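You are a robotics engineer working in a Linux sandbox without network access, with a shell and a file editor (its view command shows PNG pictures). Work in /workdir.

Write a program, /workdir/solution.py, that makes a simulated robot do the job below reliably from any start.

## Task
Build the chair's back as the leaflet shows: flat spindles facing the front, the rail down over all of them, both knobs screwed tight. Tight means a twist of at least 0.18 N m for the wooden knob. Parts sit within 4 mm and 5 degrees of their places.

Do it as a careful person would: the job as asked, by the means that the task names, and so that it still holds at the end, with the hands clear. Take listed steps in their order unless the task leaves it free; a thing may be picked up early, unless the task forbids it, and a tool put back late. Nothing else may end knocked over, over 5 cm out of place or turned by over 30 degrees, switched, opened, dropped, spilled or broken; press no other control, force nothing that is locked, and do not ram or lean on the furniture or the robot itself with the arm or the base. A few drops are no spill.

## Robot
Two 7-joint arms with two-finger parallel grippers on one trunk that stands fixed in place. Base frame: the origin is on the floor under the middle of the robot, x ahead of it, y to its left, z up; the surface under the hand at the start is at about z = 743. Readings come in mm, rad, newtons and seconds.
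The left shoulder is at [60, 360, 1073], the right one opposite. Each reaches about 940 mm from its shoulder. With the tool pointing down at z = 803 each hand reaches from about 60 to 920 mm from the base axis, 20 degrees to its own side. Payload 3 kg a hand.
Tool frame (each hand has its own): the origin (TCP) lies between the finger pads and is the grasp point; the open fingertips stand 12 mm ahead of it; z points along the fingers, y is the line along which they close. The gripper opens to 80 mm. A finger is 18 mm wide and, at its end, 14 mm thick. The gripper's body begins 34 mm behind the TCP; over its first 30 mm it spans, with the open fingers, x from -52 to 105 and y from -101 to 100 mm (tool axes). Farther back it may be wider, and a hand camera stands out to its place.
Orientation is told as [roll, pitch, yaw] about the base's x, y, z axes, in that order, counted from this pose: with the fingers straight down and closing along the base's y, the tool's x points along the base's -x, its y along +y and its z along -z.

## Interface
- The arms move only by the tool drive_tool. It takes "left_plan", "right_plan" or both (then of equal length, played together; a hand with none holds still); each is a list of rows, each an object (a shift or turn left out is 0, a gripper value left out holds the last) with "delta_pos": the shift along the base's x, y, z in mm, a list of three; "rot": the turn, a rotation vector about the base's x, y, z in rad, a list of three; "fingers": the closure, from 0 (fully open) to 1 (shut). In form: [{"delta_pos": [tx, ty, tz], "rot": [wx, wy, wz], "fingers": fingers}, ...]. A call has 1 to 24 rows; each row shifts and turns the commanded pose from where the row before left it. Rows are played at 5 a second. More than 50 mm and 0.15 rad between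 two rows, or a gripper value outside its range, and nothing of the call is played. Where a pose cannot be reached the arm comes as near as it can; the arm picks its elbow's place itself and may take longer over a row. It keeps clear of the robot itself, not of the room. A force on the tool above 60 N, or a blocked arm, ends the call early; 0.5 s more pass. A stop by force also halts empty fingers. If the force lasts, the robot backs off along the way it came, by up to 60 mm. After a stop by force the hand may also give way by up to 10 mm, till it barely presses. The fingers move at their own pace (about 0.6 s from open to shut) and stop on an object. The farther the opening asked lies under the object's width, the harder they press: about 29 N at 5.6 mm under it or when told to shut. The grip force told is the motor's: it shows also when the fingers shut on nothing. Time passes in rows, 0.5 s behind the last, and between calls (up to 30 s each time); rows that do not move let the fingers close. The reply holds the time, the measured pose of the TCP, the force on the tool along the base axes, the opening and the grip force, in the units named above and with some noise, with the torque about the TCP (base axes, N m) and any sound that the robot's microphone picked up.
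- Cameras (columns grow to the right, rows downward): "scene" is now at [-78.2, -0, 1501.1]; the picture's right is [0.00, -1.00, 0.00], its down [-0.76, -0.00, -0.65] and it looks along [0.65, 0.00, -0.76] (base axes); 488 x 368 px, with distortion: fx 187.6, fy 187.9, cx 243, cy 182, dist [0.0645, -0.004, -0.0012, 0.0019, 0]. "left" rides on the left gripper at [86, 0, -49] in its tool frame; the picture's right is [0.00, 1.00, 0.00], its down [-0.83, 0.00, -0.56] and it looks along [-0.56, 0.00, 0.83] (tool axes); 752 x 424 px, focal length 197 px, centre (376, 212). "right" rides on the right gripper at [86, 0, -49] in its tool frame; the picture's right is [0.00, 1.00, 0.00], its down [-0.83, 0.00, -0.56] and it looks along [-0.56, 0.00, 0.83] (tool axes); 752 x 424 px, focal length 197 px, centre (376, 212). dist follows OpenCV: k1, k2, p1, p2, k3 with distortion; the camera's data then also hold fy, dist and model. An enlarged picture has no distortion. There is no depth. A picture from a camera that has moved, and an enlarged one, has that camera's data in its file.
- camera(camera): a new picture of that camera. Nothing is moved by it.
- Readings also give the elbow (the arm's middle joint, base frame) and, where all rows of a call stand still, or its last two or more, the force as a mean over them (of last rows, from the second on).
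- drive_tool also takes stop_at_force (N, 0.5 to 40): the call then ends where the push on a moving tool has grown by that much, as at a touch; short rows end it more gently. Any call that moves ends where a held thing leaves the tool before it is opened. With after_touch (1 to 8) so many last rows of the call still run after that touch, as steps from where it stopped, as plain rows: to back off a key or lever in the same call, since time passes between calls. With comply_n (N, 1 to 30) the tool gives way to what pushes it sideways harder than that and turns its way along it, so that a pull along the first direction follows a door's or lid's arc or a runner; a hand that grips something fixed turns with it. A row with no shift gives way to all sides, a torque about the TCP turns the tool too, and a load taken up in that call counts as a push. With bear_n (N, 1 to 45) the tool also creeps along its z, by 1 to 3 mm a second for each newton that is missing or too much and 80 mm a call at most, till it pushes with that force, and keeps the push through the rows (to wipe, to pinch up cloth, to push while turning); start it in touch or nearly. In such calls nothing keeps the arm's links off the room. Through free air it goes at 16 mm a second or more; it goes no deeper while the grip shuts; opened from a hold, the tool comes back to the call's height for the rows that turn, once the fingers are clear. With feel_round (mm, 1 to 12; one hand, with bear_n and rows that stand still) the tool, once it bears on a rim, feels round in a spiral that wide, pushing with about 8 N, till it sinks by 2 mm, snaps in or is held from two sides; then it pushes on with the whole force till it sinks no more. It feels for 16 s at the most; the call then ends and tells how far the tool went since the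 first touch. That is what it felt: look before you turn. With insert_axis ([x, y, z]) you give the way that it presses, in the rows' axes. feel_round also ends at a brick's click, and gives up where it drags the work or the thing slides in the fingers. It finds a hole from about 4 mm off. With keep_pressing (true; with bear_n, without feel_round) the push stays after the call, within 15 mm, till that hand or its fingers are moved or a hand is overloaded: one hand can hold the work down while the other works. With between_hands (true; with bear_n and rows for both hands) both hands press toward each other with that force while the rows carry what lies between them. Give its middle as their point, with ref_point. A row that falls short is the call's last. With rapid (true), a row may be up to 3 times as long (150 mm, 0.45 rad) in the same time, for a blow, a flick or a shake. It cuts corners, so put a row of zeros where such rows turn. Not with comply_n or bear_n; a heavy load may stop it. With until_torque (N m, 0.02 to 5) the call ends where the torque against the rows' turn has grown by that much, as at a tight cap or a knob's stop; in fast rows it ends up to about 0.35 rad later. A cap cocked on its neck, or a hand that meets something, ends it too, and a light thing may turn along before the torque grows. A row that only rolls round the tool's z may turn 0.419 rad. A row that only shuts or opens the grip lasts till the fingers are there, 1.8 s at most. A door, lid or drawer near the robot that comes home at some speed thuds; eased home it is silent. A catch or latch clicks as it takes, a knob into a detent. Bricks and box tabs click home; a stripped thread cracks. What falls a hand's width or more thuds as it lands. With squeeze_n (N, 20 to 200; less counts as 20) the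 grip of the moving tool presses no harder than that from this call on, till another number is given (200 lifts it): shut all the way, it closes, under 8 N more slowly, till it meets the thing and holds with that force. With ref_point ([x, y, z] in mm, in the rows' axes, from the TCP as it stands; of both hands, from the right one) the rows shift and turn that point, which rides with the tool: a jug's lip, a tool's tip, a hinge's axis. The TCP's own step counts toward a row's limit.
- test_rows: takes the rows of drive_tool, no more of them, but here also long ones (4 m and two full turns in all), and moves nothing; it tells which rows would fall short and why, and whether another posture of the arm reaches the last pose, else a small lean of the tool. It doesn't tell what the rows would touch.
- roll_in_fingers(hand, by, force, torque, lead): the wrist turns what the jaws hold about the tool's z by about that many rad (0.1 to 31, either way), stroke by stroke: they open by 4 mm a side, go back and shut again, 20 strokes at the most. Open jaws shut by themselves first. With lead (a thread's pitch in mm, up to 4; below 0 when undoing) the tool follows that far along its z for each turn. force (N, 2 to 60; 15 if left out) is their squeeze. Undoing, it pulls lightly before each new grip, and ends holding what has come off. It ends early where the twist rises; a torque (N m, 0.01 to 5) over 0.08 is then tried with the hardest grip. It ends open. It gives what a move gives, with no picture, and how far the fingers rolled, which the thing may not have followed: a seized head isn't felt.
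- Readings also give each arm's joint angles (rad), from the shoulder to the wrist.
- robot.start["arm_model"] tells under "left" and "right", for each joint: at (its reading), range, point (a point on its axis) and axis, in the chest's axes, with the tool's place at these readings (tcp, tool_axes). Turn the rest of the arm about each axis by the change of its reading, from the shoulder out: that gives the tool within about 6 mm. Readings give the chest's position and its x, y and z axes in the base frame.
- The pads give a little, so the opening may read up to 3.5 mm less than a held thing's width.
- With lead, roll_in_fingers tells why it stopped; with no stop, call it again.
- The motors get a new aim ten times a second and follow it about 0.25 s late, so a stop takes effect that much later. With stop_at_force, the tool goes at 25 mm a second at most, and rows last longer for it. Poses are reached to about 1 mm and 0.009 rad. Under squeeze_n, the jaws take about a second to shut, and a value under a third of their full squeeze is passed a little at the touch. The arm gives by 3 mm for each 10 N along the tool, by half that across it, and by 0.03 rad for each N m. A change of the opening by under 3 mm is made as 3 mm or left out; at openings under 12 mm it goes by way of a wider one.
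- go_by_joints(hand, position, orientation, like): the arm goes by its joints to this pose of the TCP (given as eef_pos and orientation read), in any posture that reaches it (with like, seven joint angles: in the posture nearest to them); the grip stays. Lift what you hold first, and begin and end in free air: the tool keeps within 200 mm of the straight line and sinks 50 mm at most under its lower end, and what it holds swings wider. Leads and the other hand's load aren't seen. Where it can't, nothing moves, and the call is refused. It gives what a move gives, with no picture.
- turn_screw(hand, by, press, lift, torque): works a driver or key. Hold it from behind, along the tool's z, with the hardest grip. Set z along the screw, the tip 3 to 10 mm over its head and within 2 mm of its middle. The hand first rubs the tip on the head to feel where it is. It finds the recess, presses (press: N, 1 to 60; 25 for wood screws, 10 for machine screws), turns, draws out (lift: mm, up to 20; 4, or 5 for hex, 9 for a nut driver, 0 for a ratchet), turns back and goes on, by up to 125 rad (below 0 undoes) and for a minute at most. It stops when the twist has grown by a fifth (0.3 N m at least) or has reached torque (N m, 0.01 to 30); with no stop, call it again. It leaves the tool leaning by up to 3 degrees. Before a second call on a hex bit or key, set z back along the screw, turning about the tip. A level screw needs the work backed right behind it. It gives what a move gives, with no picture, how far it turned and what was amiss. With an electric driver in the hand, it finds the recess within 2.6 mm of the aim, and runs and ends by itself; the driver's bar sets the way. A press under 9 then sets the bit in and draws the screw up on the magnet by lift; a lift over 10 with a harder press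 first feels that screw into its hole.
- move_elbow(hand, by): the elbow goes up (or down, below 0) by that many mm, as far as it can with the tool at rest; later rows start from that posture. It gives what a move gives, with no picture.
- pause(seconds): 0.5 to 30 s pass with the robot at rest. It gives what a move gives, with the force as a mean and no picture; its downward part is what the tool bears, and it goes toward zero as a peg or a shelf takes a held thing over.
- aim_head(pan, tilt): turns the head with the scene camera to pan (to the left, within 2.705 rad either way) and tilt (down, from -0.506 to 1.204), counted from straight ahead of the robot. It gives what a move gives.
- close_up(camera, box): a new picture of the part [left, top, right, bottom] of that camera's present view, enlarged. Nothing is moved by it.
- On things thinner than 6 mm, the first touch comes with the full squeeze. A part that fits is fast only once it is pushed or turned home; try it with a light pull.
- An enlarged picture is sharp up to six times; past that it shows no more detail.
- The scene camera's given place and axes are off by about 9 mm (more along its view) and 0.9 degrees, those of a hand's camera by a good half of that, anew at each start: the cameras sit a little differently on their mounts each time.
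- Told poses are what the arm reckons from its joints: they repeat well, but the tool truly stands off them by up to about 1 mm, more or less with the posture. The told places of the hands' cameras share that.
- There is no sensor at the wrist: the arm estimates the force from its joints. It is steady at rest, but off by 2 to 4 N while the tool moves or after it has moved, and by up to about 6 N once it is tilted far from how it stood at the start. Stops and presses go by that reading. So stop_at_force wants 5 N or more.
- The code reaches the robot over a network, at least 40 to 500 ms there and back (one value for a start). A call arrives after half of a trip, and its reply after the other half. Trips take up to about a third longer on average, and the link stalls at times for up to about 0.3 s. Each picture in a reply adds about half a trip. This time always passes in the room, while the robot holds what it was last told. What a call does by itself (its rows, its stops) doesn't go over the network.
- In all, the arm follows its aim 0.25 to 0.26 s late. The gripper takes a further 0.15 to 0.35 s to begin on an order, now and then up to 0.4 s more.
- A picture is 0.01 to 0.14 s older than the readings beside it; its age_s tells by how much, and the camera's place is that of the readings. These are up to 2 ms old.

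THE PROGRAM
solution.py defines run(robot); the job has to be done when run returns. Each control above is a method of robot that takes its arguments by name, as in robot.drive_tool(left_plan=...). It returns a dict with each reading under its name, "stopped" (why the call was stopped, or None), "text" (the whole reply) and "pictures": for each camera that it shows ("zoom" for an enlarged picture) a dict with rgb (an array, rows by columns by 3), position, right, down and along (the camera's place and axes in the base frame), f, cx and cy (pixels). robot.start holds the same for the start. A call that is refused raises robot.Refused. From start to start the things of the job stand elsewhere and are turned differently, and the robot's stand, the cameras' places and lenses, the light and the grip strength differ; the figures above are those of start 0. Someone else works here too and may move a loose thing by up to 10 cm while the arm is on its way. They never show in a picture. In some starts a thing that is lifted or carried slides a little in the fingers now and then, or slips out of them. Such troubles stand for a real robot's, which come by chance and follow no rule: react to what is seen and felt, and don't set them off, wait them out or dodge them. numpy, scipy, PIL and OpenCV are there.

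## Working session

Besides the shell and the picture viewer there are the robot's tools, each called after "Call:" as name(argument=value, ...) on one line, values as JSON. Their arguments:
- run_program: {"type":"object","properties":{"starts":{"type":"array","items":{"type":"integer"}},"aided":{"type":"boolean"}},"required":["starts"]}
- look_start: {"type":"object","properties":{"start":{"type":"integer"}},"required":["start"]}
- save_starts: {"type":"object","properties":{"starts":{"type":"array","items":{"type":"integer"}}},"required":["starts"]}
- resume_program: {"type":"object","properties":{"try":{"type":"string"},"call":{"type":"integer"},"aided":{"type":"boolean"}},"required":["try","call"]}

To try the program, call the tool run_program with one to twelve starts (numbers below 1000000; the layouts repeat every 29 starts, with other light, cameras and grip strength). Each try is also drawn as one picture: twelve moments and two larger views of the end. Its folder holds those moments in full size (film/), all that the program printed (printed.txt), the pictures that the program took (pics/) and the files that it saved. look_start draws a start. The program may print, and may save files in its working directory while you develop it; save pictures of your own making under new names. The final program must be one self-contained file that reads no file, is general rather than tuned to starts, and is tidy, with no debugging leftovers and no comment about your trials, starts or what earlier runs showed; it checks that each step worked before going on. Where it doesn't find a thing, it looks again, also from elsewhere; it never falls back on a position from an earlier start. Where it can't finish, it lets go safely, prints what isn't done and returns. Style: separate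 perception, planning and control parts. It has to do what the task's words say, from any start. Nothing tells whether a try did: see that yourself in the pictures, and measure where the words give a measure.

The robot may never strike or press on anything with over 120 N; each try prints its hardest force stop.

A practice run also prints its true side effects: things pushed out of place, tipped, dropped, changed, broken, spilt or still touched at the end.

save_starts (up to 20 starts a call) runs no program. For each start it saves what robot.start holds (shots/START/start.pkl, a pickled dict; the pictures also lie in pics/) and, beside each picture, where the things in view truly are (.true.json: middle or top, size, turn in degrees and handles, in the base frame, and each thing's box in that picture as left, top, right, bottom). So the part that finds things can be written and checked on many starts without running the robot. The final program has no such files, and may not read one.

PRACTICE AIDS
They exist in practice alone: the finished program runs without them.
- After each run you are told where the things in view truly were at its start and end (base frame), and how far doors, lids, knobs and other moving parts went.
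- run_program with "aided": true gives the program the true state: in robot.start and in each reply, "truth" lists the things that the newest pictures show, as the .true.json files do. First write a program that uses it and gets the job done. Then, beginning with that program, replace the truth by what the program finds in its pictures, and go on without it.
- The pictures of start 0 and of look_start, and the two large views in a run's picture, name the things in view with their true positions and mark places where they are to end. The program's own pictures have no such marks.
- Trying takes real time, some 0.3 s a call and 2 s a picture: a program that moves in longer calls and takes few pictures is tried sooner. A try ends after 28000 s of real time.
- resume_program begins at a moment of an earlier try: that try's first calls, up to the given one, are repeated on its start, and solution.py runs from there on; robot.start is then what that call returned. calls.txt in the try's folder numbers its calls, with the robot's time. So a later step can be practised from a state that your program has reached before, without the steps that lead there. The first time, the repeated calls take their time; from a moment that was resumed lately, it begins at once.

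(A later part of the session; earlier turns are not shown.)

```bash
cd /workdir && cat src/c3_survey.py
```

```text
class Chart:
    """A level plane over the working area, as a grid, and what the views show at each of its cells."""

    LOW, HIGH = np.array([100.0, -850.0]), np.array([1200.0, 900.0])

    def __init__(self, views, height, step, known=()):
        self.step = step
        xs, ys = (np.arange(low, high, step) for low, high in zip(self.LOW, self.HIGH))
        self.points = np.stack(np.meshgrid(xs, ys, [height], indexing="ij"), -1)[:, :, 0]
        ahead = np.all(np.abs(self.points[..., :2] - (600, 0)) < (220, 520), -1)
        self.seen, self.table, self.foreign = np.zeros((3, len(xs), len(ys)), bool)
        for view in views:
            pixels = view.project(self.points)
            solids = [box_corners(*blind) for blind in view.blinds] + [p for thing in known for p in thing.pieces()]
            inside = view.contains(pixels) & (view.depth(self.points) > 50)
            seen = inside & (read_at(cv2.dilate(view.cover(solids), np.ones((5, 5), np.uint8)), pixels) == 0)
            if not (seen & ahead).any():
                continue
            warmth = read_at(view.tones, pixels)[..., 1]
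            cold = np.percentile(warmth[seen & ahead], 20)
            self.seen |= seen
            self.table |= seen & (warmth < cold + max(0.17, -0.6 * cold))
            self.foreign |= seen & (warmth < max(cold + 0.42, 0.18))
        self.wood = self.seen & ~self.foreign

    def table_top(self):
        """The cells within the table's outer border."""
        labels, _ = ndimage.label(ndimage.binary_opening(self.table, iterations=int(15 / self.step) + 1))
        sizes = np.bincount(labels.ravel()) * self.step ** 2
        cells = np.argwhere((labels > 0) & (sizes[labels] > 150 ** 2))[:, ::-1].astype(np.int32)
        top = np.zeros(self.table.shape, np.uint8)
        if len(cells):
            cv2.fillConvexPoly(top, cv2.boxPoints(cv2.minAreaRect(cells)).astype(np.int32), 1)
        return top > 0

    def footprint(self, thing, size):
        """The cells that a thing covers, on a square patch around the origin."""
        mask = np.zeros((2 * size + 1, 2 * size + 1), np.uint8)
        for piece in thing.pieces():
            cells = np.rint((piece[:, 1::-1] / self.step + size) * 16).astype(np.int32)
            cv2.fillConvexPoly(mask, cv2.convexHull(cells), 1, shift=4)
        return mask > 0


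def spans_and_yaws(kind, up, step):
    """How far a resting thing reaches from its middle, how high it is, and the yaws worth trying."""
    points = carry(resting(kind, up, np.zeros(3), 0.0), np.vstack(SHAPES[kind].bodies[0]))
    radius = np.linalg.norm(points[:, :2], axis=1).max()
    if kind == "knob" and abs(up[2]) > 0.99:
        return radius, points[:, 2].max(), [0.0]
    return radius, points[:, 2].max(), np.arange(0, np.pi if kind == "block" else 2 * np.pi, 2 * step / radius)


def peaks(scores, count, distance):
    """The indices (yaw, row, column) of the best scores that differ clearly in place or yaw."""
    found = []
    for _ in range(count):
        k, i, j = np.unravel_index(np.argmax(scores), scores.shape)
        if scores[k, i, j] <= 0:
            break
        found.append((k, i, j))
        alike = np.arange(k - len(scores) // 8, k + len(scores) // 8 + 1) % len(scores)
        scores[alike, max(0, i - distance):i + distance + 1, max(0, j - distance):j + distance + 1] = 0
    return found


def guesses_on_table(kind, up, views, table, known):
    """Poses at which a kind of thing would cover wood-coloured cells with bare table around them."""
    step = {"seat": 10.0, "block": 6.0, "rail": 5.0}.get(kind, 3.0)
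    radius, height, yaws = spans_and_yaws(kind, up, step)
    chart = Chart(views, table + 0.6 * height, step, known)
    gap = 0.4 * height + step
    size = int((radius + gap) / step) + 4
    within = np.pad(np.where(chart.wood, 1, -0.3 * chart.seen - 0.7 * chart.table), size).astype(np.float32)
    around = np.pad(np.where(chart.table, 1, 0.5 - chart.seen), size).astype(np.float32)
    scores = []
    for yaw in yaws:
        body = chart.footprint(Thing(kind, resting(kind, up, np.zeros(3), yaw)), size)
        border = np.abs(ndimage.distance_transform_edt(~body) - gap / step - 1.5) < 1.5
        wooden, free = (cv2.matchTemplate(values, (mask / mask.sum()).astype(np.float32), cv2.TM_CCORR)
                        for values, mask in ((within, body), (around, border)))
        scores.append((wooden + free - 0.7) * (wooden > 0.15))
    return [resting(kind, up, (*chart.points[i, j, :2], table), yaws[k])
            for k, i, j in peaks(np.array(scores), 4, int(max(20, radius / 3) / step))]


def novelty(view, seat, known, clutter):
    """How surely each pixel shows wood that is none of the known things, from 0 to 1; NaN where it cannot tell.

    On the tops of the seat and the block, wood shows only by edges that are sharper than the grain."""
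    tops, slabs, busy = [], [], [box_corners(*blind) for blind in view.blinds + clutter]
    for thing in known:
        pieces = thing.pieces()
        if thing.kind in SOCKETS:
            slabs.append(pieces.pop(0))
            tops.append(slabs[-1][slabs[-1][:, 2] > slabs[-1][:, 2].mean()])
        busy += pieces + [carry(thing.pose, centre + ring(radius)) for centre, radius in thing.shape.mouths]
    scale = view.focal / np.linalg.norm(seat.middle - view.eye)
    border = np.ones((2 * int(3 + 3 * scale) + 1,) * 2, np.uint8)
    plain = cv2.erode(view.cover(tops) * (1 - view.cover(busy)), border) > 0
    bare = cv2.erode(1 - view.cover(slabs + busy), border) > 0
    slope = np.sqrt(sum((change ** 2).sum(-1) for change in np.gradient(view.tones, axis=(0, 1))))
    grain = np.percentile(slope[plain], 80) + 1e-3 if plain.any() else 1.0
    edges, share = (cv2.GaussianBlur(image.astype(np.float32), (0, 0), 3.5 * scale)
                    for image in (plain * np.clip(slope / grain / 1.5 - 1, 0, 1), plain))
    wood = np.clip(view.tones[..., 1] / 0.3 - 0.3, 0, 1)
    return np.where(plain, np.minimum(2.5 * edges / (share + 0.01), 1), np.where(bare, wood, np.nan))


class Traces:
    """The space above the table as a grid, with how well the views agree that there is unknown wood in each cell."""

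    STEP, LAYERS = 5.0, 24

    def __init__(self, views, seat, known, clutter):
        chart = Chart(views, seat.pose[2, 3] - SEAT_THICKNESS, self.STEP, known)
        self.origin = chart.points[0, 0]
        area = chart.table_top()
        points = chart.points[area][:, None] + np.outer(self.STEP * np.arange(self.LAYERS), EZ)
        total, count = np.zeros((2, *points.shape[:2]))
        for view in views:
            pixels = view.project(points)
            seen = view.contains(pixels) & (view.depth(points) > 50)
            columns, rows = np.rint(pixels[seen]).astype(int).T
            values = novelty(view, seat, known, clutter)[rows, columns]
            total[seen] += np.nan_to_num(np.log(0.03 + values))
            count[seen] += ~np.isnan(values)
        for frame, half, radius in (part for thing in known if thing.kind in SOCKETS for part in thing.boxes()):
            total[np.all(np.abs(carry(inverse(frame), points)) < half + radius + 2, -1)] = -np.inf
        self.grid = np.zeros((*area.shape, self.LAYERS), np.float32)
        self.grid[area] = np.exp((total - 1.5) / (count + 0.5))

    def likeliest(self, kind, rng):
        """The pose at which a kind of part takes up most of the traces, which are then wiped; None if none is left."""
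        points = SHAPES[kind].balls[:, :3] + (corners((-6,) * 3, (6,) * 3) if kind == "knob" else 0)
        points = points - SHAPES[kind].middle
        seeds = np.argwhere(self.grid > 0.3) * self.STEP
        if len(seeds) == 0:
            return None
        count = 20000
        turns = Rotation.from_euler("xyz", rng.normal(size=(count, 3)) * (9, 0.25, 9))
        turns = turns * Rotation.from_rotvec(np.pi / 2 * EY * (kind in SPINDLES))
        middles = rng.choice(seeds, count) - turns.apply(rng.choice(points, count))
        for spread in (12, 8, 4, 2, 0):
            cells = (middles[..., None] + turns.as_matrix() @ points.T).transpose(1, 0, 2) / self.STEP
            ranks = np.argsort(-ndimage.map_coordinates(self.grid, cells, order=1).mean(1))
            leaders = np.repeat(ranks[:30], 100)
            middles = middles[leaders] + spread * rng.normal(size=(len(leaders), 3)) * rng.random((len(leaders), 3))
            turns = Rotation.from_rotvec(spread / 150 * rng.normal(size=(len(leaders), 3))) * turns[leaders]
        for i, j in np.rint(cells[:2, ranks[0]].T).astype(int):
            self.grid[max(0, i - 3):i + 4, max(0, j - 3):j + 4] = 0
        return shift(self.origin + middles[0]) @ turn(turns[0].as_rotvec()) @ shift(-SHAPES[kind].middle)


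def likenesses(thing, floor):
    """A loose part in the poses that fill about the same space: a knob on each face, a spindle either way round."""
    kind, middle = thing.kind, thing.shape.middle
    if kind == "knob":
        rests = [(up, k * np.pi / 3) for up in WAYS_UP[kind] for k in range(1 if abs(up[2]) > 0.99 else 6)]
        turns = []
    elif kind == "rail":
        rests = [(EZ, bearing(thing.pose[:3, 1]) - np.pi / 2)]
        turns = [turn(np.pi * EY * (thing.pose[2, 2] < 0))]
    else:
        rests = [(up, bearing(way * thing.pose[:3, 2]) - bearing(up)) for up in WAYS_UP[kind] for way in (1, -1)]
        spins = np.arctan2(-thing.pose[2, 0], thing.pose[2, 1]) + np.arange(4 if kind == "flat" else 1) * np.pi / 4
        turns = [turn(spin * EZ) @ turn(flip * EY) for spin in spins for flip in (0, np.pi)]
    poses = [resting(kind, up, (*thing.middle[:2], floor), yaw) for up, yaw in rests]
    return [Thing(kind, pose) for pose in poses + [thing.pose @ shift(middle) @ way @ shift(-middle) for way in turns]]


def lies_level(thing):
    return min(np.linalg.norm(thing.pose[2, :3] - up) for up in WAYS_UP[thing.kind]) < 1e-3


def play_of(thing, slack):
    """The ways in which a thing that is not held may differ from its pose, if that is off by about `slack` mm."""
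    if thing.kind in SPINDLES and thing.state != "loose":
        return Play(thing.pose @ shift(12 * EZ), (slack, slack, 0.6), (0.008, 0.008, 0.2 * (thing.kind == "flat")))
    if thing.kind == "knob" and thing.state != "loose":
        return Play(thing.pose, (slack / 2, slack / 2, 3.0), (0, 0, 0))
    if not lies_level(thing):
        turns = (0.03, 0.006, 0.006) if thing.kind == "rail" else (0.008, 0.008, 0.05 * (thing.kind == "flat"))
        shifts = (2.5, 1, 1) if thing.kind == "rail" else (0.7, 0.7, 2.5)
        return Play(thing.pose @ shift(thing.shape.middle), slack * np.array(shifts), slack * np.array(turns))
    if thing.kind == "rail":
        return Play(thing.pose, (2.5 * slack, slack, 0.6), (0, 0, slack / 150))
    length = np.ptp(thing.shape.points, axis=0).max()
    spins = thing.kind != "knob" or 0.2 < tilt_of(thing.pose) < 3
    return Play(shift(thing.middle), (slack, slack, 0.6), (0, 0, spins * 1.6 * slack / length))


def play_in_hand(thing, tool, slack):
    """The ways in which a thing may have slid between the fingers."""
    frame = shift(tool[:3, 3])
    sideways = unit(np.cross(tool[:3, 1], thing.pose[:3, 2] + 0.1 * tool[:3, 2]))
    frame[:3, :3] = np.c_[sideways, tool[:3, 1], np.cross(sideways, tool[:3, 1])]
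    turns = {"knob": (0.01, 0.01 * slack, 0), "rail": (0.01, 0.008 * slack, 0.005 * slack),
             "round": (0.008, 0.015 * slack, 0), "flat": (0.008, 0.015 * slack, 0.03 * slack)}
    return Play(frame, (slack, 1.0, slack), turns[thing.kind])


def refit(thing, views, others, slacks=(2.5, 8.0)):
    """A thing near where it is thought to be. A spindle in a hole may have any yaw, and either kind until fitted."""
    guesses = [thing]
    if thing.kind in SPINDLES and thing.state == "standing":
        guesses = [replace(thing, kind="round")] + [replace(thing, kind="flat", pose=thing.pose @ turn(yaw * EZ))
                                                    for yaw in np.arange(-2, 4) * np.pi / 6]
    fits = []
    for slack in slacks:
        fits += [fit(guess, views, play_of(guess, slack), others, 1 if len(guesses) > 1 else 3) for guess in guesses]
        if best(fits).match > 0.7:
            break
    return best(fits)


def find_on_table(kind, views, table, known):
    """Fits for a thing of a kind that rests on the table and is none of the known ones."""
    fits = []
    for up in WAYS_UP[kind]:
        guesses = [Thing(kind, pose) for pose in guesses_on_table(kind, up, views, table, known)]
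        fits += [fit(guess, views, play_of(guess, 5.0), known, 3) for guess in guesses]
        if fits and best(fits).match > 0.85 and kind != "flat":
            break
    return fits


def find_stray(kind, views, seat, known, clutter):
    """Fits for a part that has fallen, however it lies or leans."""
    traces, rng = Traces(views, seat, known, clutter), np.random.default_rng(0)
    floors = seat.pose[2, 3] + np.array([-SEAT_THICKNESS, 0, KNOB_SEAT])
    ground = Obstacles([part for thing in known for part in thing.boxes()], floors[0])

    def like(rough, slack):
        for guess in likenesses(rough, floors[np.argmin(np.abs(floors + 14 - rough.middle[2]))]):
            found = fit(guess, views, play_of(guess, slack), known, 3)
            if found.count > 100 and abs(ground.clearance(moved_balls(found.thing.pose, guess.shape.balls))) < 5:
                yield replace(found, match=found.match - 0.03 * (not lies_level(guess)))

    fits = []
    for _ in range(3):
        pose = traces.likeliest(kind, rng)
        if pose is None or fits and best(fits).match > 0.68:
            break
        for rough in surest(list(like(Thing(kind, pose), 7.0)), 0.45):
            fits += like(rough, 3.0)
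    return fits


def surest(fits, least):
    """A list with the thing of the best fit; empty if that matches less than `least`."""
    return [best(fits).thing] if fits and best(fits).match > least else []


def find_seat(views, table):
    """The seat, roughly, in views whose cameras need not be calibrated; None if it does not show."""
    guesses = [Thing("seat", pose) for pose in guesses_on_table("seat", EZ, views, table, [])]
    fits = [fit(guess, views[:1], Play(guess.pose @ shift(SEAT_MIDDLE), (12, 12, 8), (0.01, 0.01, 0.06)), tries=3)
            for guess in guesses]
    if not fits or best(fits).match < 0.5:
        return None
    pose = best(fits).thing.pose
    return Thing("seat", upright(pose[:3, 3], bearing(pose[:3, 0])))


def find_standing(base, views, known):
    """The spindles that stand in the holes of the seat or the block, other than the known ones."""
    taken = [thing.place for thing in known if thing.base is base and thing.kind in SPINDLES]
    guesses = [Thing("round", base.pose @ shift(foot), "standing", base, place)
               for place, foot in enumerate(SOCKETS[base.kind]) if place not in taken]
    fits = [refit(guess, views, known, [1.0]) for guess in guesses]
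    return [found.thing for found in fits if found.match > 0.55]


def find_on_posts(kind, seat, views, known):
    """Fits for the rail, or a knob, on the posts. The rail may have caught on the way down."""
    taken = [thing.place for thing in known if thing.kind == kind and thing.base is seat]
    guesses = [Thing(kind, seat.pose @ shift(origin), "fitted" if kind == "knob" else "standing", seat, place)
               for place, origin in enumerate(PLACES[kind]) if kind not in SPINDLES and place not in taken]
    caught = [replace(guess, pose=raised(guess.pose, height) @ turn(0.002 * EX))
              for guess in guesses if kind == "rail" for height in (14, 28, 42)]
    return [refit(guess, views, known, [4.0 if guess in caught else 1.0]) for guess in guesses + caught]


def find_clutter(views, table, known):
    """Points all over the table's top, and boxes over whatever else stands on it, such as the leaflet."""
    chart = Chart(views, table, 10.0, known)
    taken = ndimage.binary_opening(chart.table_top() & chart.seen & ~chart.table, np.ones((7, 7)))
    inland = ndimage.distance_transform_edt(~chart.table) * chart.step
    boxes = []
    for inset, height in ((0, 70), (25, 150), (55, 280)):
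        labels, _ = ndimage.label((taken & (inland > inset))[:, ::3], [[0, 1, 0]] * 3)
        for rows, columns in ndimage.find_objects(labels):
            first, last = chart.points[[rows.start, rows.stop - 1], 3 * columns.start]
            boxes.append(box(first - (2, 15, 0), last + (2, 15, height)))
    return chart.points[chart.table_top()], boxes
```

```bash
cd /workdir && cat src/c4_eyes.py src/d3_world.py
```

```text
class Eyes:
    """Takes pictures from where the cameras are, and keeps the world true to them."""

    WORK_AREA = corners((260, -640, TABLE_HEIGHT), (980, 700, TABLE_HEIGHT + 150))

    def __init__(self, rig, world):
        self.rig, self.world = rig, world

    def overview(self, cameras, tiles=4):
        """Wide views of the table, in which what the hands hold does not count."""
        views = [self.rig.photograph_box(name, (100, 0), (652, 300), tiles) if name in HANDS
                 else self.rig.photograph(name, self.WORK_AREA, 0, 2) for name in cameras]
        for view, thing in itertools.product(views, self.world.things):
            view.blinds += thing.boxes() * (thing.state == "held")
        return views

    def calibrate(self, seat, views):
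        """Finds how the cameras sit on their mounts, and with that the seat; tells whether the views agree.

        A first round rests on each camera's clearest views alone, and brings the others within reach."""
        for slack, most in ((16.0, 3), (5.0, len(views))):
            play = Play(seat.pose, slack * np.array([1, 1, 0.8]), slack * np.array([0.0008, 0.0008, 0.002]))
            fits = sorted(((view, fit(seat, [view], play)) for view in views), key=lambda pair: -pair[1].match)
            sightings = {camera: [Sighting(view, found) for view, found in fits
                                  if view.camera == camera and found.match > 0.45] for camera in self.rig.mounts}
            if min(len(sightings[name]) for name in HANDS) < 3 or not sightings["scene"]:
                return False
            mounts, error = calibrate(seat, [one for own in sightings.values() for one in own[:most]])
            for view in views:
                view.pose = view.told @ mounts[view.camera]
        if error > 1.3:
            return False
        self.rig.mounts.update(mounts)
        self.world.seat, self.world.seat_home, self.world.things = seat, seat.middle, [seat]
        return True

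    def follow_seat(self, views):
        """Finds the seat in some overviews, wherever it has gone; tells whether it shows."""
        seat = self.world.seat
        fits = [refit(seat, views, ())]
        if fits[0].match < 0.7:
            rough = find_seat(views, self.world.table) or seat
            fits.append(refit(replace(rough, pose=raised(rough.pose, seat.pose[2, 3] - rough.pose[2, 3])), views, ()))
        if best(fits).match > 0.45:
            self.world.move(seat, best(fits).thing.pose)
        return best(fits).match > 0.45

    def take_stock(self, views):
        """Checks the known things against some overviews, and searches these for the missing ones."""
        world = self.world
        for thing in [thing for thing in world.things if thing is not world.seat and thing.state != "held"]:
            if not (self.locate(thing, views) if thing.state == "loose" else self.is_there(thing, views)):
                world.forget(thing)
        if not world.every("block"):
            world.things += surest(find_on_table("block", views, world.table, world.things), 0.55)
        for base in world.every("block") + [world.seat]:
            world.things += find_standing(base, views, world.things)
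        for kind in world.missing()[::-1]:
            world.things += surest(find_on_table(kind, views, world.table, world.things), 0.75)
        world.table_top, world.clutter = find_clutter(views, world.table, world.things)
        for kind in world.missing()[::-1]:
            fits = find_on_posts(kind, world.seat, views, world.things)
            fits += find_on_table(kind, views, world.table, world.things)
            fits += find_stray(kind, views, world.seat, world.things, world.clutter)
            world.things += surest(fits, 0.58)

    def is_there(self, thing, views):
        """Whether a thing shows in its hole or on its post, or is too hidden to tell."""
        found = fit(thing, views, play_of(thing, 1.0), self.world.things, 1)
        return found.match > (0.45 if thing.state == "standing" else 0.3) or found.count < 40

    def locate(self, thing, views):
        """Corrects the pose of a thing that is near where it is thought to be; tells whether it is."""
        found = refit(thing, views, [other for other in self.world.things if other is not thing])
        if found.match > 0.55:
            thing.kind = found.thing.kind
            self.world.move(thing, found.thing.pose)
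        return found.match > 0.55

    def look_at(self, arm, thing):
        """Locates a thing, and the block if it stands in that, with the camera of the hand above it."""
        views = [self.rig.photograph(arm.name, thing.points, 15, 2)]
        if thing.base and thing.base.kind == "block":
            self.locate(thing.base, views)
        return self.locate(thing, views)

    def side_views(self, cameras, points):
        """Views from further off, each shifted so that the seat shows in it where the world has it."""
        seat, views = self.world.seat, []
        for name in cameras:
            view = self.rig.photograph(name, np.vstack([points, carry(seat.pose, POSTS)]), 25)
            play = Play(seat.pose @ shift(100 * EZ), (1.5, 1.5, 1.5), (0.003, 0.003, 0.004))
            found = fit(seat, [view], play, self.world.things, 1)
            if found.match > 0.5:
                view.pose = seat.pose @ inverse(found.thing.pose) @ view.pose
                views.append(view)
        return views

    def locate_stud(self, place, views):
        """Corrects the seat's position by the stud on one of its posts; tells whether that shows."""
        seat = self.world.seat
        stud = Thing("stud", seat.pose @ shift(POSTS[place]))
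        found = fit(stud, views, Play(stud.pose, (1.5, 1.5, 0.3), (0, 0, 0)))
        if found.match > 0.45:
            self.world.move(seat, found.thing.pose @ shift(-POSTS[place]))
        return found.match > 0.45

    def locate_in_hand(self, arm, views):
        """Corrects how a hand holds its thing; tells whether the thing shows."""
        thing, fits = arm.held, []
        for slack in (2.0, 7.0, 16.0):
            fits.append(fit(thing, views, play_in_hand(thing, arm.pose, slack), self.world.things))
            if best(fits).match > 0.75:
                break
        if best(fits).match > 0.5:
            arm.hold(thing, replace(arm.grasp, grip=inverse(arm.pose) @ best(fits).thing.pose))
        return best(fits).match > 0.5

    def line_up(self, arm, target, from_the_sides):
        """Locates a held thing and the place that it hovers over; tells whether both show."""
        thing = arm.held
        points = np.vstack([thing.points, carry(target.pose, thing.shape.points) - 10 * EZ])
        views = [self.rig.photograph(arm.name, points, 20, 2)]
        if target.state == "loose":
            return self.locate_in_hand(arm, views)
        if thing.kind == "knob":
            return self.locate_stud(target.place, views) and self.locate_in_hand(arm, views)
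        if thing.kind == "rail":
            sides = self.side_views((OTHER[arm.name], "scene"), points)
            return bool(sides) and self.locate_in_hand(arm, views + sides)
        if not self.locate(target.base, views):
            return False
        return self.locate_in_hand(arm, views + self.side_views([OTHER[arm.name]] * from_the_sides, points))
@dataclass
class Target:
    """Where to bring a thing, in the frame of its base. `depth` is how far it sinks into or over the base;
    `next_hold` is the grasp with which the other hand takes it over there."""
    base: Thing
    local: np.ndarray
    state: str
    place: int = None
    depth: float = 0.0
    cost: float = 0.0
    next_hold: object = None

    @property
    def pose(self):
        return self.base.pose @ self.local

    @property
    def hover(self):
        return self.depth + max(17.0, 0.7 * self.depth)

    def lookout(self, kind, grasp):
        """The pose from which the hand's camera sees both its load and the place; a knob would hide its stud."""
        return raised(grasp.tool_at(self.pose), self.hover) @ shift(-20 * EZ * (kind == "knob"))


class World:
    """What is known of the things on the table, and the places that are open to them."""

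    SPINS = np.arange(24) * np.pi / 12
    SEAT_LEEWAY = 44.0

    def __init__(self):
        self.seat, self.seat_home = None, None
        self.things = []
        self.table_top = np.zeros((0, 3))
        self.clutter = [box((150, -900, 0), (1300, 900, TABLE_HEIGHT + 250))]

    @property
    def table(self):
        return self.seat.pose[2, 3] - SEAT_THICKNESS if self.seat else TABLE_HEIGHT

    def every(self, kind, *states):
        return [thing for thing in self.things if thing.kind == kind and (not states or thing.state in states)]

    def next_kind(self):
        """The kind of part whose turn it is; None once all are in place."""
        return next((kind for kind, count in PARTS.items() if len(self.every(kind, "fitted", "tight")) < count), None)

    def missing(self):
        return [kind for kind, count in PARTS.items() for _ in range(count - len(self.every(kind)))]

    def move(self, thing, pose):
        """Gives a thing a new pose; what it bears goes along."""
        motion = pose @ inverse(thing.pose)
        for other in self.things:
            if other is thing or other.base is thing:
                other.pose = motion @ other.pose

    def after_dragging(self, place, offset):
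        """The world as it would be with the seat dragged by one post, and swung by the friction under it.

        None if the seat would touch something, near the table's edge or end too far from where it stood at first."""
        world = deepcopy(self)
        seat, post = world.seat, carry(self.seat.pose, POSTS[place])
        lever = (post - seat.middle) * (1, 1, 0)
        yaw = np.cross(lever, offset)[2] / (lever @ lever + 150 ** 2)
        world.move(seat, upright(post + offset, yaw) @ shift(-post) @ seat.pose)
        slab, top = (cv2.convexHull(points[:, :2].astype(np.float32)) for points in (seat.pieces()[0], self.table_top))
        loose = [thing for thing in world.things if seat not in (thing, thing.base) and thing.middle[2] < post[2]]
        for part in self.clutter + [part for thing in loose for part in thing.boxes()]:
            if cv2.intersectConvexConvex(slab, cv2.convexHull(box_corners(*part)[:, :2].astype(np.float32)))[0] > 0:
                return None
        borne = cv2.intersectConvexConvex(slab, top)[0] > 0.9 * cv2.contourArea(slab)
        return world if borne and np.linalg.norm(seat.middle - self.seat_home) < self.SEAT_LEEWAY else None

    def forget(self, thing):
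        self.things = [other for other in self.things if thing not in (other, other.base)]

    def boxes(self, without=()):
        things = [thing for thing in self.things if thing not in without]
        return self.clutter + [part for thing in things for part in thing.boxes()]

    def is_vacant(self, base, place, thing):
        kinds = SPINDLES if thing.kind in SPINDLES else (thing.kind,)
        return not any(other is not thing and other.kind in kinds and other.base is base and other.place == place
                       for other in self.things)

    def sits_right(self, thing):
        """Whether a part is well within 4 mm and 5 degrees of a place in the chair that is meant for it.

        What is down on the posts cannot be off to a side; if it seems so, the seat has shifted."""
        if thing.base is not self.seat or thing.state == "loose":
            return False
        if thing.kind in SPINDLES and HOLE_KINDS[thing.place] != thing.kind:
            return False
        offset = inverse(self.seat.pose @ shift(PLACES[thing.kind][thing.place])) @ thing.pose
        if thing.state == "tight":
            offset = raised(offset, THREAD_LENGTH)
        points = {"rail": POSTS, "knob": [0 * EZ]}.get(thing.kind, [0 * EZ, 188 * EZ])
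        leeway = 3.5 if thing.kind in SPINDLES else (16.0, 16.0, 3.5)
        askew = thing.kind == "flat" and abs(wrap(bearing(offset[:3, 0]), np.pi)) > np.radians(2.3)
        return np.linalg.norm((carry(offset, points) - points) / leeway, axis=1).max() < 1 and not askew

    def places_for(self, thing):
        """The places in the chair that a part could go to now."""
        if thing.kind != self.next_kind():
            return []
        targets = []
        for place, origin in enumerate(PLACES[thing.kind]):
            meant = thing.kind not in SPINDLES or HOLE_KINDS[place] == thing.kind
            if meant and self.is_vacant(self.seat, place, thing):
                depth = SPINDLE_DEPTH if thing.kind in SPINDLES else STUD_HEIGHT - origin[2]
                way = np.linalg.norm(carry(self.seat.pose, origin) - thing.pose[:3, 3])
                targets += [Target(self.seat, upright(origin, spin), "fitted", place, depth, way / 1000)
                            for spin in {"flat": (0, np.pi), "rail": (0,)}.get(thing.kind, self.SPINS)]
        return targets

    def stands_for(self, thing):
        """The holes in which a spindle could stand for a while."""
        return [Target(base, upright(foot, spin), "standing", place, -foot[2], 2.5 + (base is not self.seat))
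                for base in self.things for place, foot in enumerate(SOCKETS.get(base.kind, ()))
                if thing.kind in SPINDLES and self.is_vacant(base, place, thing) for spin in self.SPINS[::2]]

    def rests_for(self, thing):
        """Spots on the seat's top where a part could lie for a while."""
        around = Obstacles(self.boxes([thing]), self.table)
        ways = [WAYS_UP[thing.kind][0]] + [thing.pose[2, :3]] * (thing.kind in SPINDLES and thing.state == "loose")
        targets = []
        for up, x, y, spin in itertools.product(ways, (0, -110, 110), (-170, -260), self.SPINS[::2]):
            target = Target(self.seat, resting(thing.kind, up, (x, y, 0), spin), "loose", depth=15.0, cost=2.5)
            inner = (carry(target.local, thing.shape.balls[:, :3]) + (x, y, 0)) / 2
            borne = np.all(np.abs(inner[:, :2] - SEAT_MIDDLE[:2]) < (190, 160))
            if borne and around.clearance(moved_balls(raised(target.pose, 25), thing.shape.balls)) > 18:
                targets.append(target)
        return targets
```

```bash
cd /workdir && cat src/d4_plan.py
```

```text
@dataclass
class Grasp:
    """The pose of a thing in the tool's frame, its width there, and the opening to come and go with.
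    `swing` is how the thing turns, in its own frame, if the fingers shut on it at a slant."""
    grip: np.ndarray
    width: float
    opening: float
    cost: float
    swing: np.ndarray

    @classmethod
    def of(cls, thing, tool, room, cost, swing=np.eye(4)):
        grip = inverse(tool) @ thing.pose
        width = width_between_pads(thing.kind, grip)
        return cls(grip, width, width + room, cost, swing)

    def tool_at(self, pose):
        return pose @ inverse(self.grip)

    def tool_to_take(self, thing):
        return self.tool_at(thing.pose @ self.swing)


def rail_grasps(rail):
    """Grasps across the rail, at or near its middle."""
    grasps = []
    for along, flip, pitch in itertools.product((0, 35, -35), (0, np.pi), (0, 0.15, -0.15, 0.3, -0.3, 0.45, -0.45)):
        centre = back_curve(along) + (RAIL_HEIGHT / 2 + 5) * EZ
        tool = tool_pose(centre, back_heading(along) + flip, pitch)
        grasps.append(Grasp.of(rail, rail.pose @ tool, 24, 3 * abs(pitch) + abs(along) / 8))
    return grasps


def upright_grasps(thing):
    """Grasps on a knob, or on a spindle's tenon. A paddle's yaw shows best from a little off its edge."""
    centre = carry(thing.pose, (KNOB_GRIP if thing.kind == "knob" else 177) * EZ)
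    return [Grasp.of(thing, tool_pose(centre, bearing(thing.pose[:3, 0]) + spin, pitch), 21,
                     2.5 * abs(pitch) + (thing.kind == "flat") * (0.1 * np.cos(spin) ** 40 + 1.2 * np.sin(spin) ** 8))
            for spin in World.SPINS for pitch in (0, 0.28, -0.28, 0.55, -0.55)]


def lying_grasps(thing, ground):
    """Grasps across a knob or a spindle that lies, at several spots along it, with the fingertips on the ground."""
    spots = {"knob": [(16, 0)], "round": [(58, 0), (20, 0.7), (115, 0), (145, 0.3), (168, 0.7)],
             "flat": [(48, 0), (20, 0.7), (63, 0.3), (78, 0.8), (112, 0.8), (145, 1.2), (168, 0.5)]}[thing.kind]
    tips, grasps = ball_grid([-7, 7], [-8, 8], [12], 0), []
    for (along, cost), flip, pitch in itertools.product(spots, (0, np.pi), 0.155 * np.arange(-6, 7)):
        attitude = tool_pose(np.zeros(3), bearing(thing.pose[:3, 2]) + flip, pitch)
        centre = carry(thing.pose, along * EZ)
        centre[2] += max(0.0, -0.5 - ground.clearance(moved_balls(shift(centre) @ attitude, tips)))
        grasps.append(Grasp.of(thing, shift(centre) @ attitude, 12, cost + 1.5 * abs(pitch)))
        for slant in (0.7, -0.7) * (along in (20, 168)):
            swing = inverse(thing.pose) @ upright(centre, slant) @ shift(-centre) @ thing.pose
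            grasps.append(Grasp.of(thing, shift(centre) @ attitude, 28, cost + 1.5 * abs(pitch) + 1.5, swing))
    return grasps


def grasps_of(thing, ground=None):
    """The ways to take a thing from above as it now stands or lies."""
    if thing.kind == "rail":
        grasps = rail_grasps(thing)
    else:
        grasps = upright_grasps(thing) if thing.pose[2, 2] > 0.9 else lying_grasps(thing, ground)
    body = Obstacles(thing.shape.boxes, -np.inf)
    return [grasp for grasp in grasps if body.clearance(moved_balls(inverse(grasp.grip), PALM_BALLS)) > 3]


def width_between_pads(kind, grip):
    """How far the fingers stay apart when they shut on a thing that has this pose in the tool's frame."""
    if kind in ("rail", "knob"):
        return 30.0 if kind == "knob" else float(np.abs(grip[1, 1:3]) @ (RAIL_WIDTH, RAIL_HEIGHT))
    along = inverse(grip)[2, 3] + np.array([-7, 0, 7])
    across = abs(grip[1, 0]) > 0.7
    profile = ROUND_PROFILE if kind == "round" else [(60, 5.8), (126, 16.2 if across else 5.3), (154, 5.8), (155, 4.5)]
    return 2 * float(np.interp(along, *np.array(profile).T).max())


def rise_over(thing):
    """How far above its grasp the hand waits to look at a thing."""
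    if thing.state != "loose":
        return 50.0
    return {"rail": 170.0, "knob": 65.0}.get(thing.kind, 120.0)


def calibration_poses(centre):
    """Pairs of poses from which the hands' cameras see a point with their tools turned in different ways."""
    def pose(side, yaw, pitch, roll, height, back):
        y = centre[1] + 200 * side
        position = np.array([np.clip(centre[0] - back, 360, 600 if side * y > 20 else 480), y, height])
        heading = -side * min(-side * bearing(centre - position), 1.6)
        return tool_pose(position, heading + side * yaw, pitch, side * roll)

    ways = [(0, -0.25, 0, 1150, 100), (1.0, 0, 0, 1090, 100), (0, 0.5, 0, 1120, 40), (-1.2, 0, 0, 1090, 0),
            (-0.4, 0.1, 0.5, 1130, 60)]
    return [{name: pose(side, *way) for name, side in SIDE.items()} for way in ways]


@dataclass
class Transfer:
    """A plan to take a thing and bring it somewhere with one hand."""
    arm: object
    thing: Thing
    grasp: Grasp
    target: Target
    cost: float


@dataclass
class Screwing:
    """A plan to turn a knob in strokes from `sweep` on one side of the tool's middle pose to as far on the other.
    `astride` is the angle within the stroke, if any, at which the fingers can reach down on both sides of the rail."""
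    arm: object
    middle: np.ndarray
    sweep: float
    astride: float
    cost: float


@dataclass
class Dragging:
    """A plan to take the seat by a post, with the tool at `pose`, and to move that post by `offset`."""
    arm: object
    pose: np.ndarray
    offset: np.ndarray
    cost: float


def cost_of(plan):
    return plan.cost if plan else np.inf


def cheapest(plans):
    return min((plan for plan in plans if cost_of(plan) < np.inf), key=cost_of, default=None)


class Planner:
    """Chooses hands, grasps, places and paths for the world as it stands."""

    MAST = box((-200, -70, 0), (-40, 70, 1560), 30)
    MEETING_POINT = np.array([480.0, 0.0, 1110.0])
    GREATEST_TILT = 1.0

    def __init__(self, world, arms):
        self.world, self.arms = world, arms
        self.fixed = [self.MAST] + [rod(85, -330, 90, arm.kinematics.shoulder) for arm in arms.values()]
        self.routers, self.efforts, self.sequels = {}, {}, {}

    def obstacles(self, without):
        return Obstacles(self.world.boxes([without]) + self.fixed, self.world.table)

    def router(self, arm, opening, without):
        key = (arm.name, round(opening), id(without))
        if key not in self.routers:
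            self.routers[key] = Router(arm.kinematics, self.obstacles(without), opening)
        return self.routers[key]

    def pilot(self, arm, opening=0.0, alone=True):
        """A router for an arm with its load, past the things and, if it moves alone, past the other arm."""
        boxes = self.world.boxes([arm.held]) + self.fixed + alone * self.arms[OTHER[arm.name]].boxes()
        load = moved_balls(arm.grip, arm.held.shape.balls) if arm.held else None
        return Router(arm.kinematics, Obstacles(boxes, self.world.table), max(opening, arm.opening), load)

    def route(self, arm, goal, opening, alone=True):
        """Poses for rows that take an arm to a goal, well clear of everything if that can be."""
        router = self.pilot(arm, opening, alone)
        return next(filter(None, (router.route(arm.aim, arm.joints, goal, margin) for margin in (16, 6, 1.5))), None)

    def crowding(self, arm, router, pose, state):
        """A quick cost for a tool pose: how close things are, how far the hand is twisted, and past failures."""
        key = (id(router), state, *np.rint(pose[:3] * (50, 50, 50, 0.5)).ravel())
        if key not in self.efforts:
            self.efforts[key] = np.inf
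            if arm.kinematics.might_reach(pose) and tilt_of(pose @ FINGERS_DOWN) < self.GREATEST_TILT:
                gap = min(router.hand_clearance(raised(pose, 12 * (state == "loose") + rise)) for rise in (0, 20, 45))
                gap = min(gap, router.obstacles.clearance(moved_balls(pose, PALM_BALLS)))
                twist = wrap(yaw_and_lean(pose @ FINGERS_DOWN)[0] - arm.kinematics.easy_heading(pose[:3, 3]))
                across = max(0.0, -SIDE[arm.name] * pose[1, 3]) / 300
                misses = sum(is_near(pose, missed, 25, 0.3) for missed in arm.missed)
                if gap >= 2:
                    self.efforts[key] = max(0.0, 11 - gap) / 5 + 0.06 * twist ** 2 + across + 1.5 * misses
        return self.efforts[key]

    def transfers(self, thing, targets, stand_in=None, holds=None):
        """Yields the ways to bring a thing to one of the targets, the best first.

        `targets` is a list, or a function that gives one for an arm and a grasp. `stand_in` is the thing
        as it would lie later. `holds` are arms, each with a grasp, that may count as holding it already."""
        source = stand_in or thing
        holds = holds or [(arm, arm.grasp) for arm in self.arms.values() if arm.held is source]
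        queue, order = [], itertools.count()
        for arm, grasp in holds or itertools.product(self.arms.values(), grasps_of(source, self.obstacles(thing))):
            router = self.router(arm, grasp.opening, thing)
            cost = 0 if holds else self.crowding(arm, router, grasp.tool_to_take(source), source.state)
            heapq.heappush(queue, (cost + grasp.cost, next(order), "reach the thing", arm, grasp, None))
        while queue and queue[0][0] < np.inf:
            cost, _, check, arm, grasp, target = heapq.heappop(queue)
            router = self.router(arm, grasp.opening, thing)
            take = grasp.tool_to_take(source)
            if check == "reach the thing":
                cost += 0 if holds else 2 * router.strain_above(take, rise_over(source))
                heapq.heappush(queue, (cost, next(order), "room at the target", arm, grasp, None))
            elif check == "room at the target":
                for target in targets(arm, grasp) if callable(targets) else targets:
                    put = grasp.tool_at(target.pose)
                    extra = target.cost + self.crowding(arm, router, put, target.state)
                    extra += 0.1 * (1 - put[:3, 0] @ take[:3, 0])
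                    heapq.heappush(queue, (cost + extra, next(order), "reach the target", arm, grasp, target))
            elif check == "reach the target":
                cost += 2 * router.strain_above(grasp.tool_at(target.pose), target.hover)
                heapq.heappush(queue, (cost, next(order), None, arm, grasp, target))
            else:
                yield Transfer(arm, thing, grasp, target, cost)

    def sequels_for(self, spindle, taker):
        """For each hold on a spindle's tenon, the best transfer of the spindle into a hole."""
        if (id(spindle), taker.name) not in self.sequels:
            targets = self.world.places_for(spindle) + self.world.stands_for(spindle)
            grasps = [grasp for grasp in grasps_of(Thing(spindle.kind, np.eye(4)))
                      if np.isclose(grasp.grip[1, 0], (0.5, 1.0)).any()]
            self.sequels[id(spindle), taker.name] = list(filter(None, (
                next(self.transfers(spindle, targets, holds=[(taker, grasp)]), None) for grasp in grasps)))
        return self.sequels[id(spindle), taker.name]

    def meetings(self, spindle, giver, grasp):
        """Poses in the air at which the other hand can take over, by its tenon, a spindle held by its shaft."""
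        taker, giving = self.arms[OTHER[giver.name]], inverse(grasp.grip)
        hand = Obstacles(moved_boxes(giving, hand_boxes(grasp.opening) + [CAMERA_BOX]), -np.inf)
        targets = []
        for sequel, spin in itertools.product(self.sequels_for(spindle, taker), (0, np.pi)):
            hold = replace(sequel.grasp, grip=sequel.grasp.grip @ turn(spin * EZ))
            router, taking = self.router(taker, hold.opening, spindle), inverse(hold.grip)
            if hand.clearance(moved_balls(taking, router.body)) < 30 or giving[:3, 2] @ taking[:3, 2] > 0.35:
                continue
            across, up = unit(SIDE[taker.name] * (giving - taking)[:3, 2]), -unit((giving + taking)[:3, 2])
            pair = shift((giving + taking)[:3, 3] / 2)
            pair[:3, :3] = np.c_[np.cross(across, up), across, up]
            for yaw in (0, 0.4, -0.4):
                pose = upright(self.MEETING_POINT, yaw) @ inverse(pair)
                cost = sequel.cost + abs(yaw) + self.crowding(taker, router, pose @ taking, "held")
                targets.append(Target(self.world.seat, inverse(self.world.seat.pose) @ pose, "held",
                                      cost=cost + 2 * router.strain(pose @ taking), next_hold=hold))
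        return targets

    def direct(self, thing, stand_in=None):
        """The best transfer of a part to its place or, for a spindle that is not upright, to the other hand."""
        source = stand_in or thing
        if thing.kind in SPINDLES and source.state != "standing" and not any(
                arm.held is source and arm.grip[2, 2] < -0.7 for arm in self.arms.values()):
            return next(self.transfers(thing, partial(self.meetings, thing), stand_in), None)
        return next(self.transfers(thing, self.world.places_for(thing), stand_in), None)

    def by_way_of(self, thing, targets):
        """The best transfer to one of some stopovers from which the thing can then go on."""
        found, tried = [], set()
        for first in self.transfers(thing, targets):
            if len(found) >= 5 or len(tried) >= 40:
                break
            if id(first.target) not in tried:
                tried.add(id(first.target))
                second = self.direct(thing, Thing(thing.kind, first.target.pose, first.target.state))
                if second:
                    found.append(replace(first, cost=first.cost + second.cost))
        return cheapest(found)

    def next_transfer(self, things):
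        """The next transfer toward getting one of some like parts to its place; None if there is none."""
        options = [transfer for transfer in map(self.direct, things) if transfer]
        for thing, stopovers in itertools.product(things, (self.world.stands_for, self.world.rests_for)):
            if not any(transfer.cost < 5 for transfer in options):
                options += filter(None, [self.by_way_of(thing, stopovers(thing))])
        return min(options, key=lambda transfer: transfer.cost - 3 * (transfer.thing.base in (None, self.world.seat)),
                   default=None)

    def setting_aside(self, thing):
        """A transfer of a held thing to any place where it is safe; None if there is none."""
        return next(self.transfers(thing, self.world.stands_for(thing) + self.world.rests_for(thing)), None)

    def screwing(self, knob):
        """The best way to turn a knob: the more upright the hand, the wider it may sweep. None if neither reaches."""
        centre, seat = carry(knob.pose, KNOB_GRIP * EZ), self.world.seat.pose
        along_rail = bearing(seat[:3, 0]) + back_heading(carry(inverse(seat), centre)[0])
        for pitch, sweep in ((0, 1.9), (0, 1.2), (0.15, 0.9), (0.3, 0.8), (0.5, 0.7), (0.7, 0.55), (0.85, 0.4)):
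            options = []
            for arm in self.arms.values():
                router = self.router(arm, 50, knob)
                heading = bearing(centre - arm.kinematics.shoulder) if pitch else arm.kinematics.easy_heading(centre)
                poses = [tool_pose(centre, heading + share * sweep, pitch) for share in (0, -1, 1, -0.5, 0.5)]
                cost = 3 * pitch + max(self.crowding(arm, router, pose, "loose") for pose in poses)
                if cost < np.inf:
                    cost += 2 * max(router.strain_above(pose, 45) for pose in poses)
                astride = wrap(along_rail - heading, np.pi)
                options.append(Screwing(arm, poses[0], sweep, None if pitch or abs(astride) > sweep else astride, cost))
            if cheapest(options):
                return cheapest(options)
        return None

    def screwing_cost(self):
        """How hard it will be to turn both knobs with the seat where it is."""
        world = copy(self.world)
        rail, *knobs = (Thing(kind, world.seat.pose @ shift(origin)) for kind in ("rail", "knob")
                        for origin in PLACES[kind])
        world.things = [world.seat, rail]
        return sum(cost_of(Planner(world, self.arms).screwing(knob)) for knob in knobs)

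    def dragging(self, place, offset):
        """The best way to drag the seat by the tenon of one post; None if neither hand can."""
        centre = carry(self.world.seat.pose, POSTS[place] + POST_GRIP * EZ)
        options = []
        for arm, pitch, spin in itertools.product(self.arms.values(), (0, 0.3, 0.6), World.SPINS[::2]):
            router, pose = self.router(arm, 40, None), tool_pose(centre, spin, pitch)
            cost = pitch + self.crowding(arm, router, pose, "standing")
            if cost < cost_of(cheapest(options)):
                cost += 2 * max(router.strain_above(end, 50) for end in (pose, shift(offset) @ pose))
                options.append(Dragging(arm, pose, offset, cost))
        return cheapest(options)

    def making_room(self, things, transfer):
        """A short drag of the seat, if the transfer planned for one of some parts, or the turning of the knobs,
        is out of reach or nearly so without it; otherwise, or if no drag helps, None."""
        chosen, least = None, cost_of(transfer) + self.screwing_cost() - 2
        if least < 8:
            return None
        for place, offset in itertools.product(range(len(POSTS)), ring(World.SEAT_LEEWAY - 1, 0, 8)):
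            world = self.world.after_dragging(place, offset)
            drag = world and self.dragging(place, offset)
            if drag:
                planner = Planner(world, self.arms)
                cost = drag.cost + planner.screwing_cost()
                if cost < least:
                    cost += min(cost_of(planner.direct(world.things[self.world.things.index(one)])) for one in things)
                if cost < least:
                    chosen, least = drag, cost
        return chosen
```

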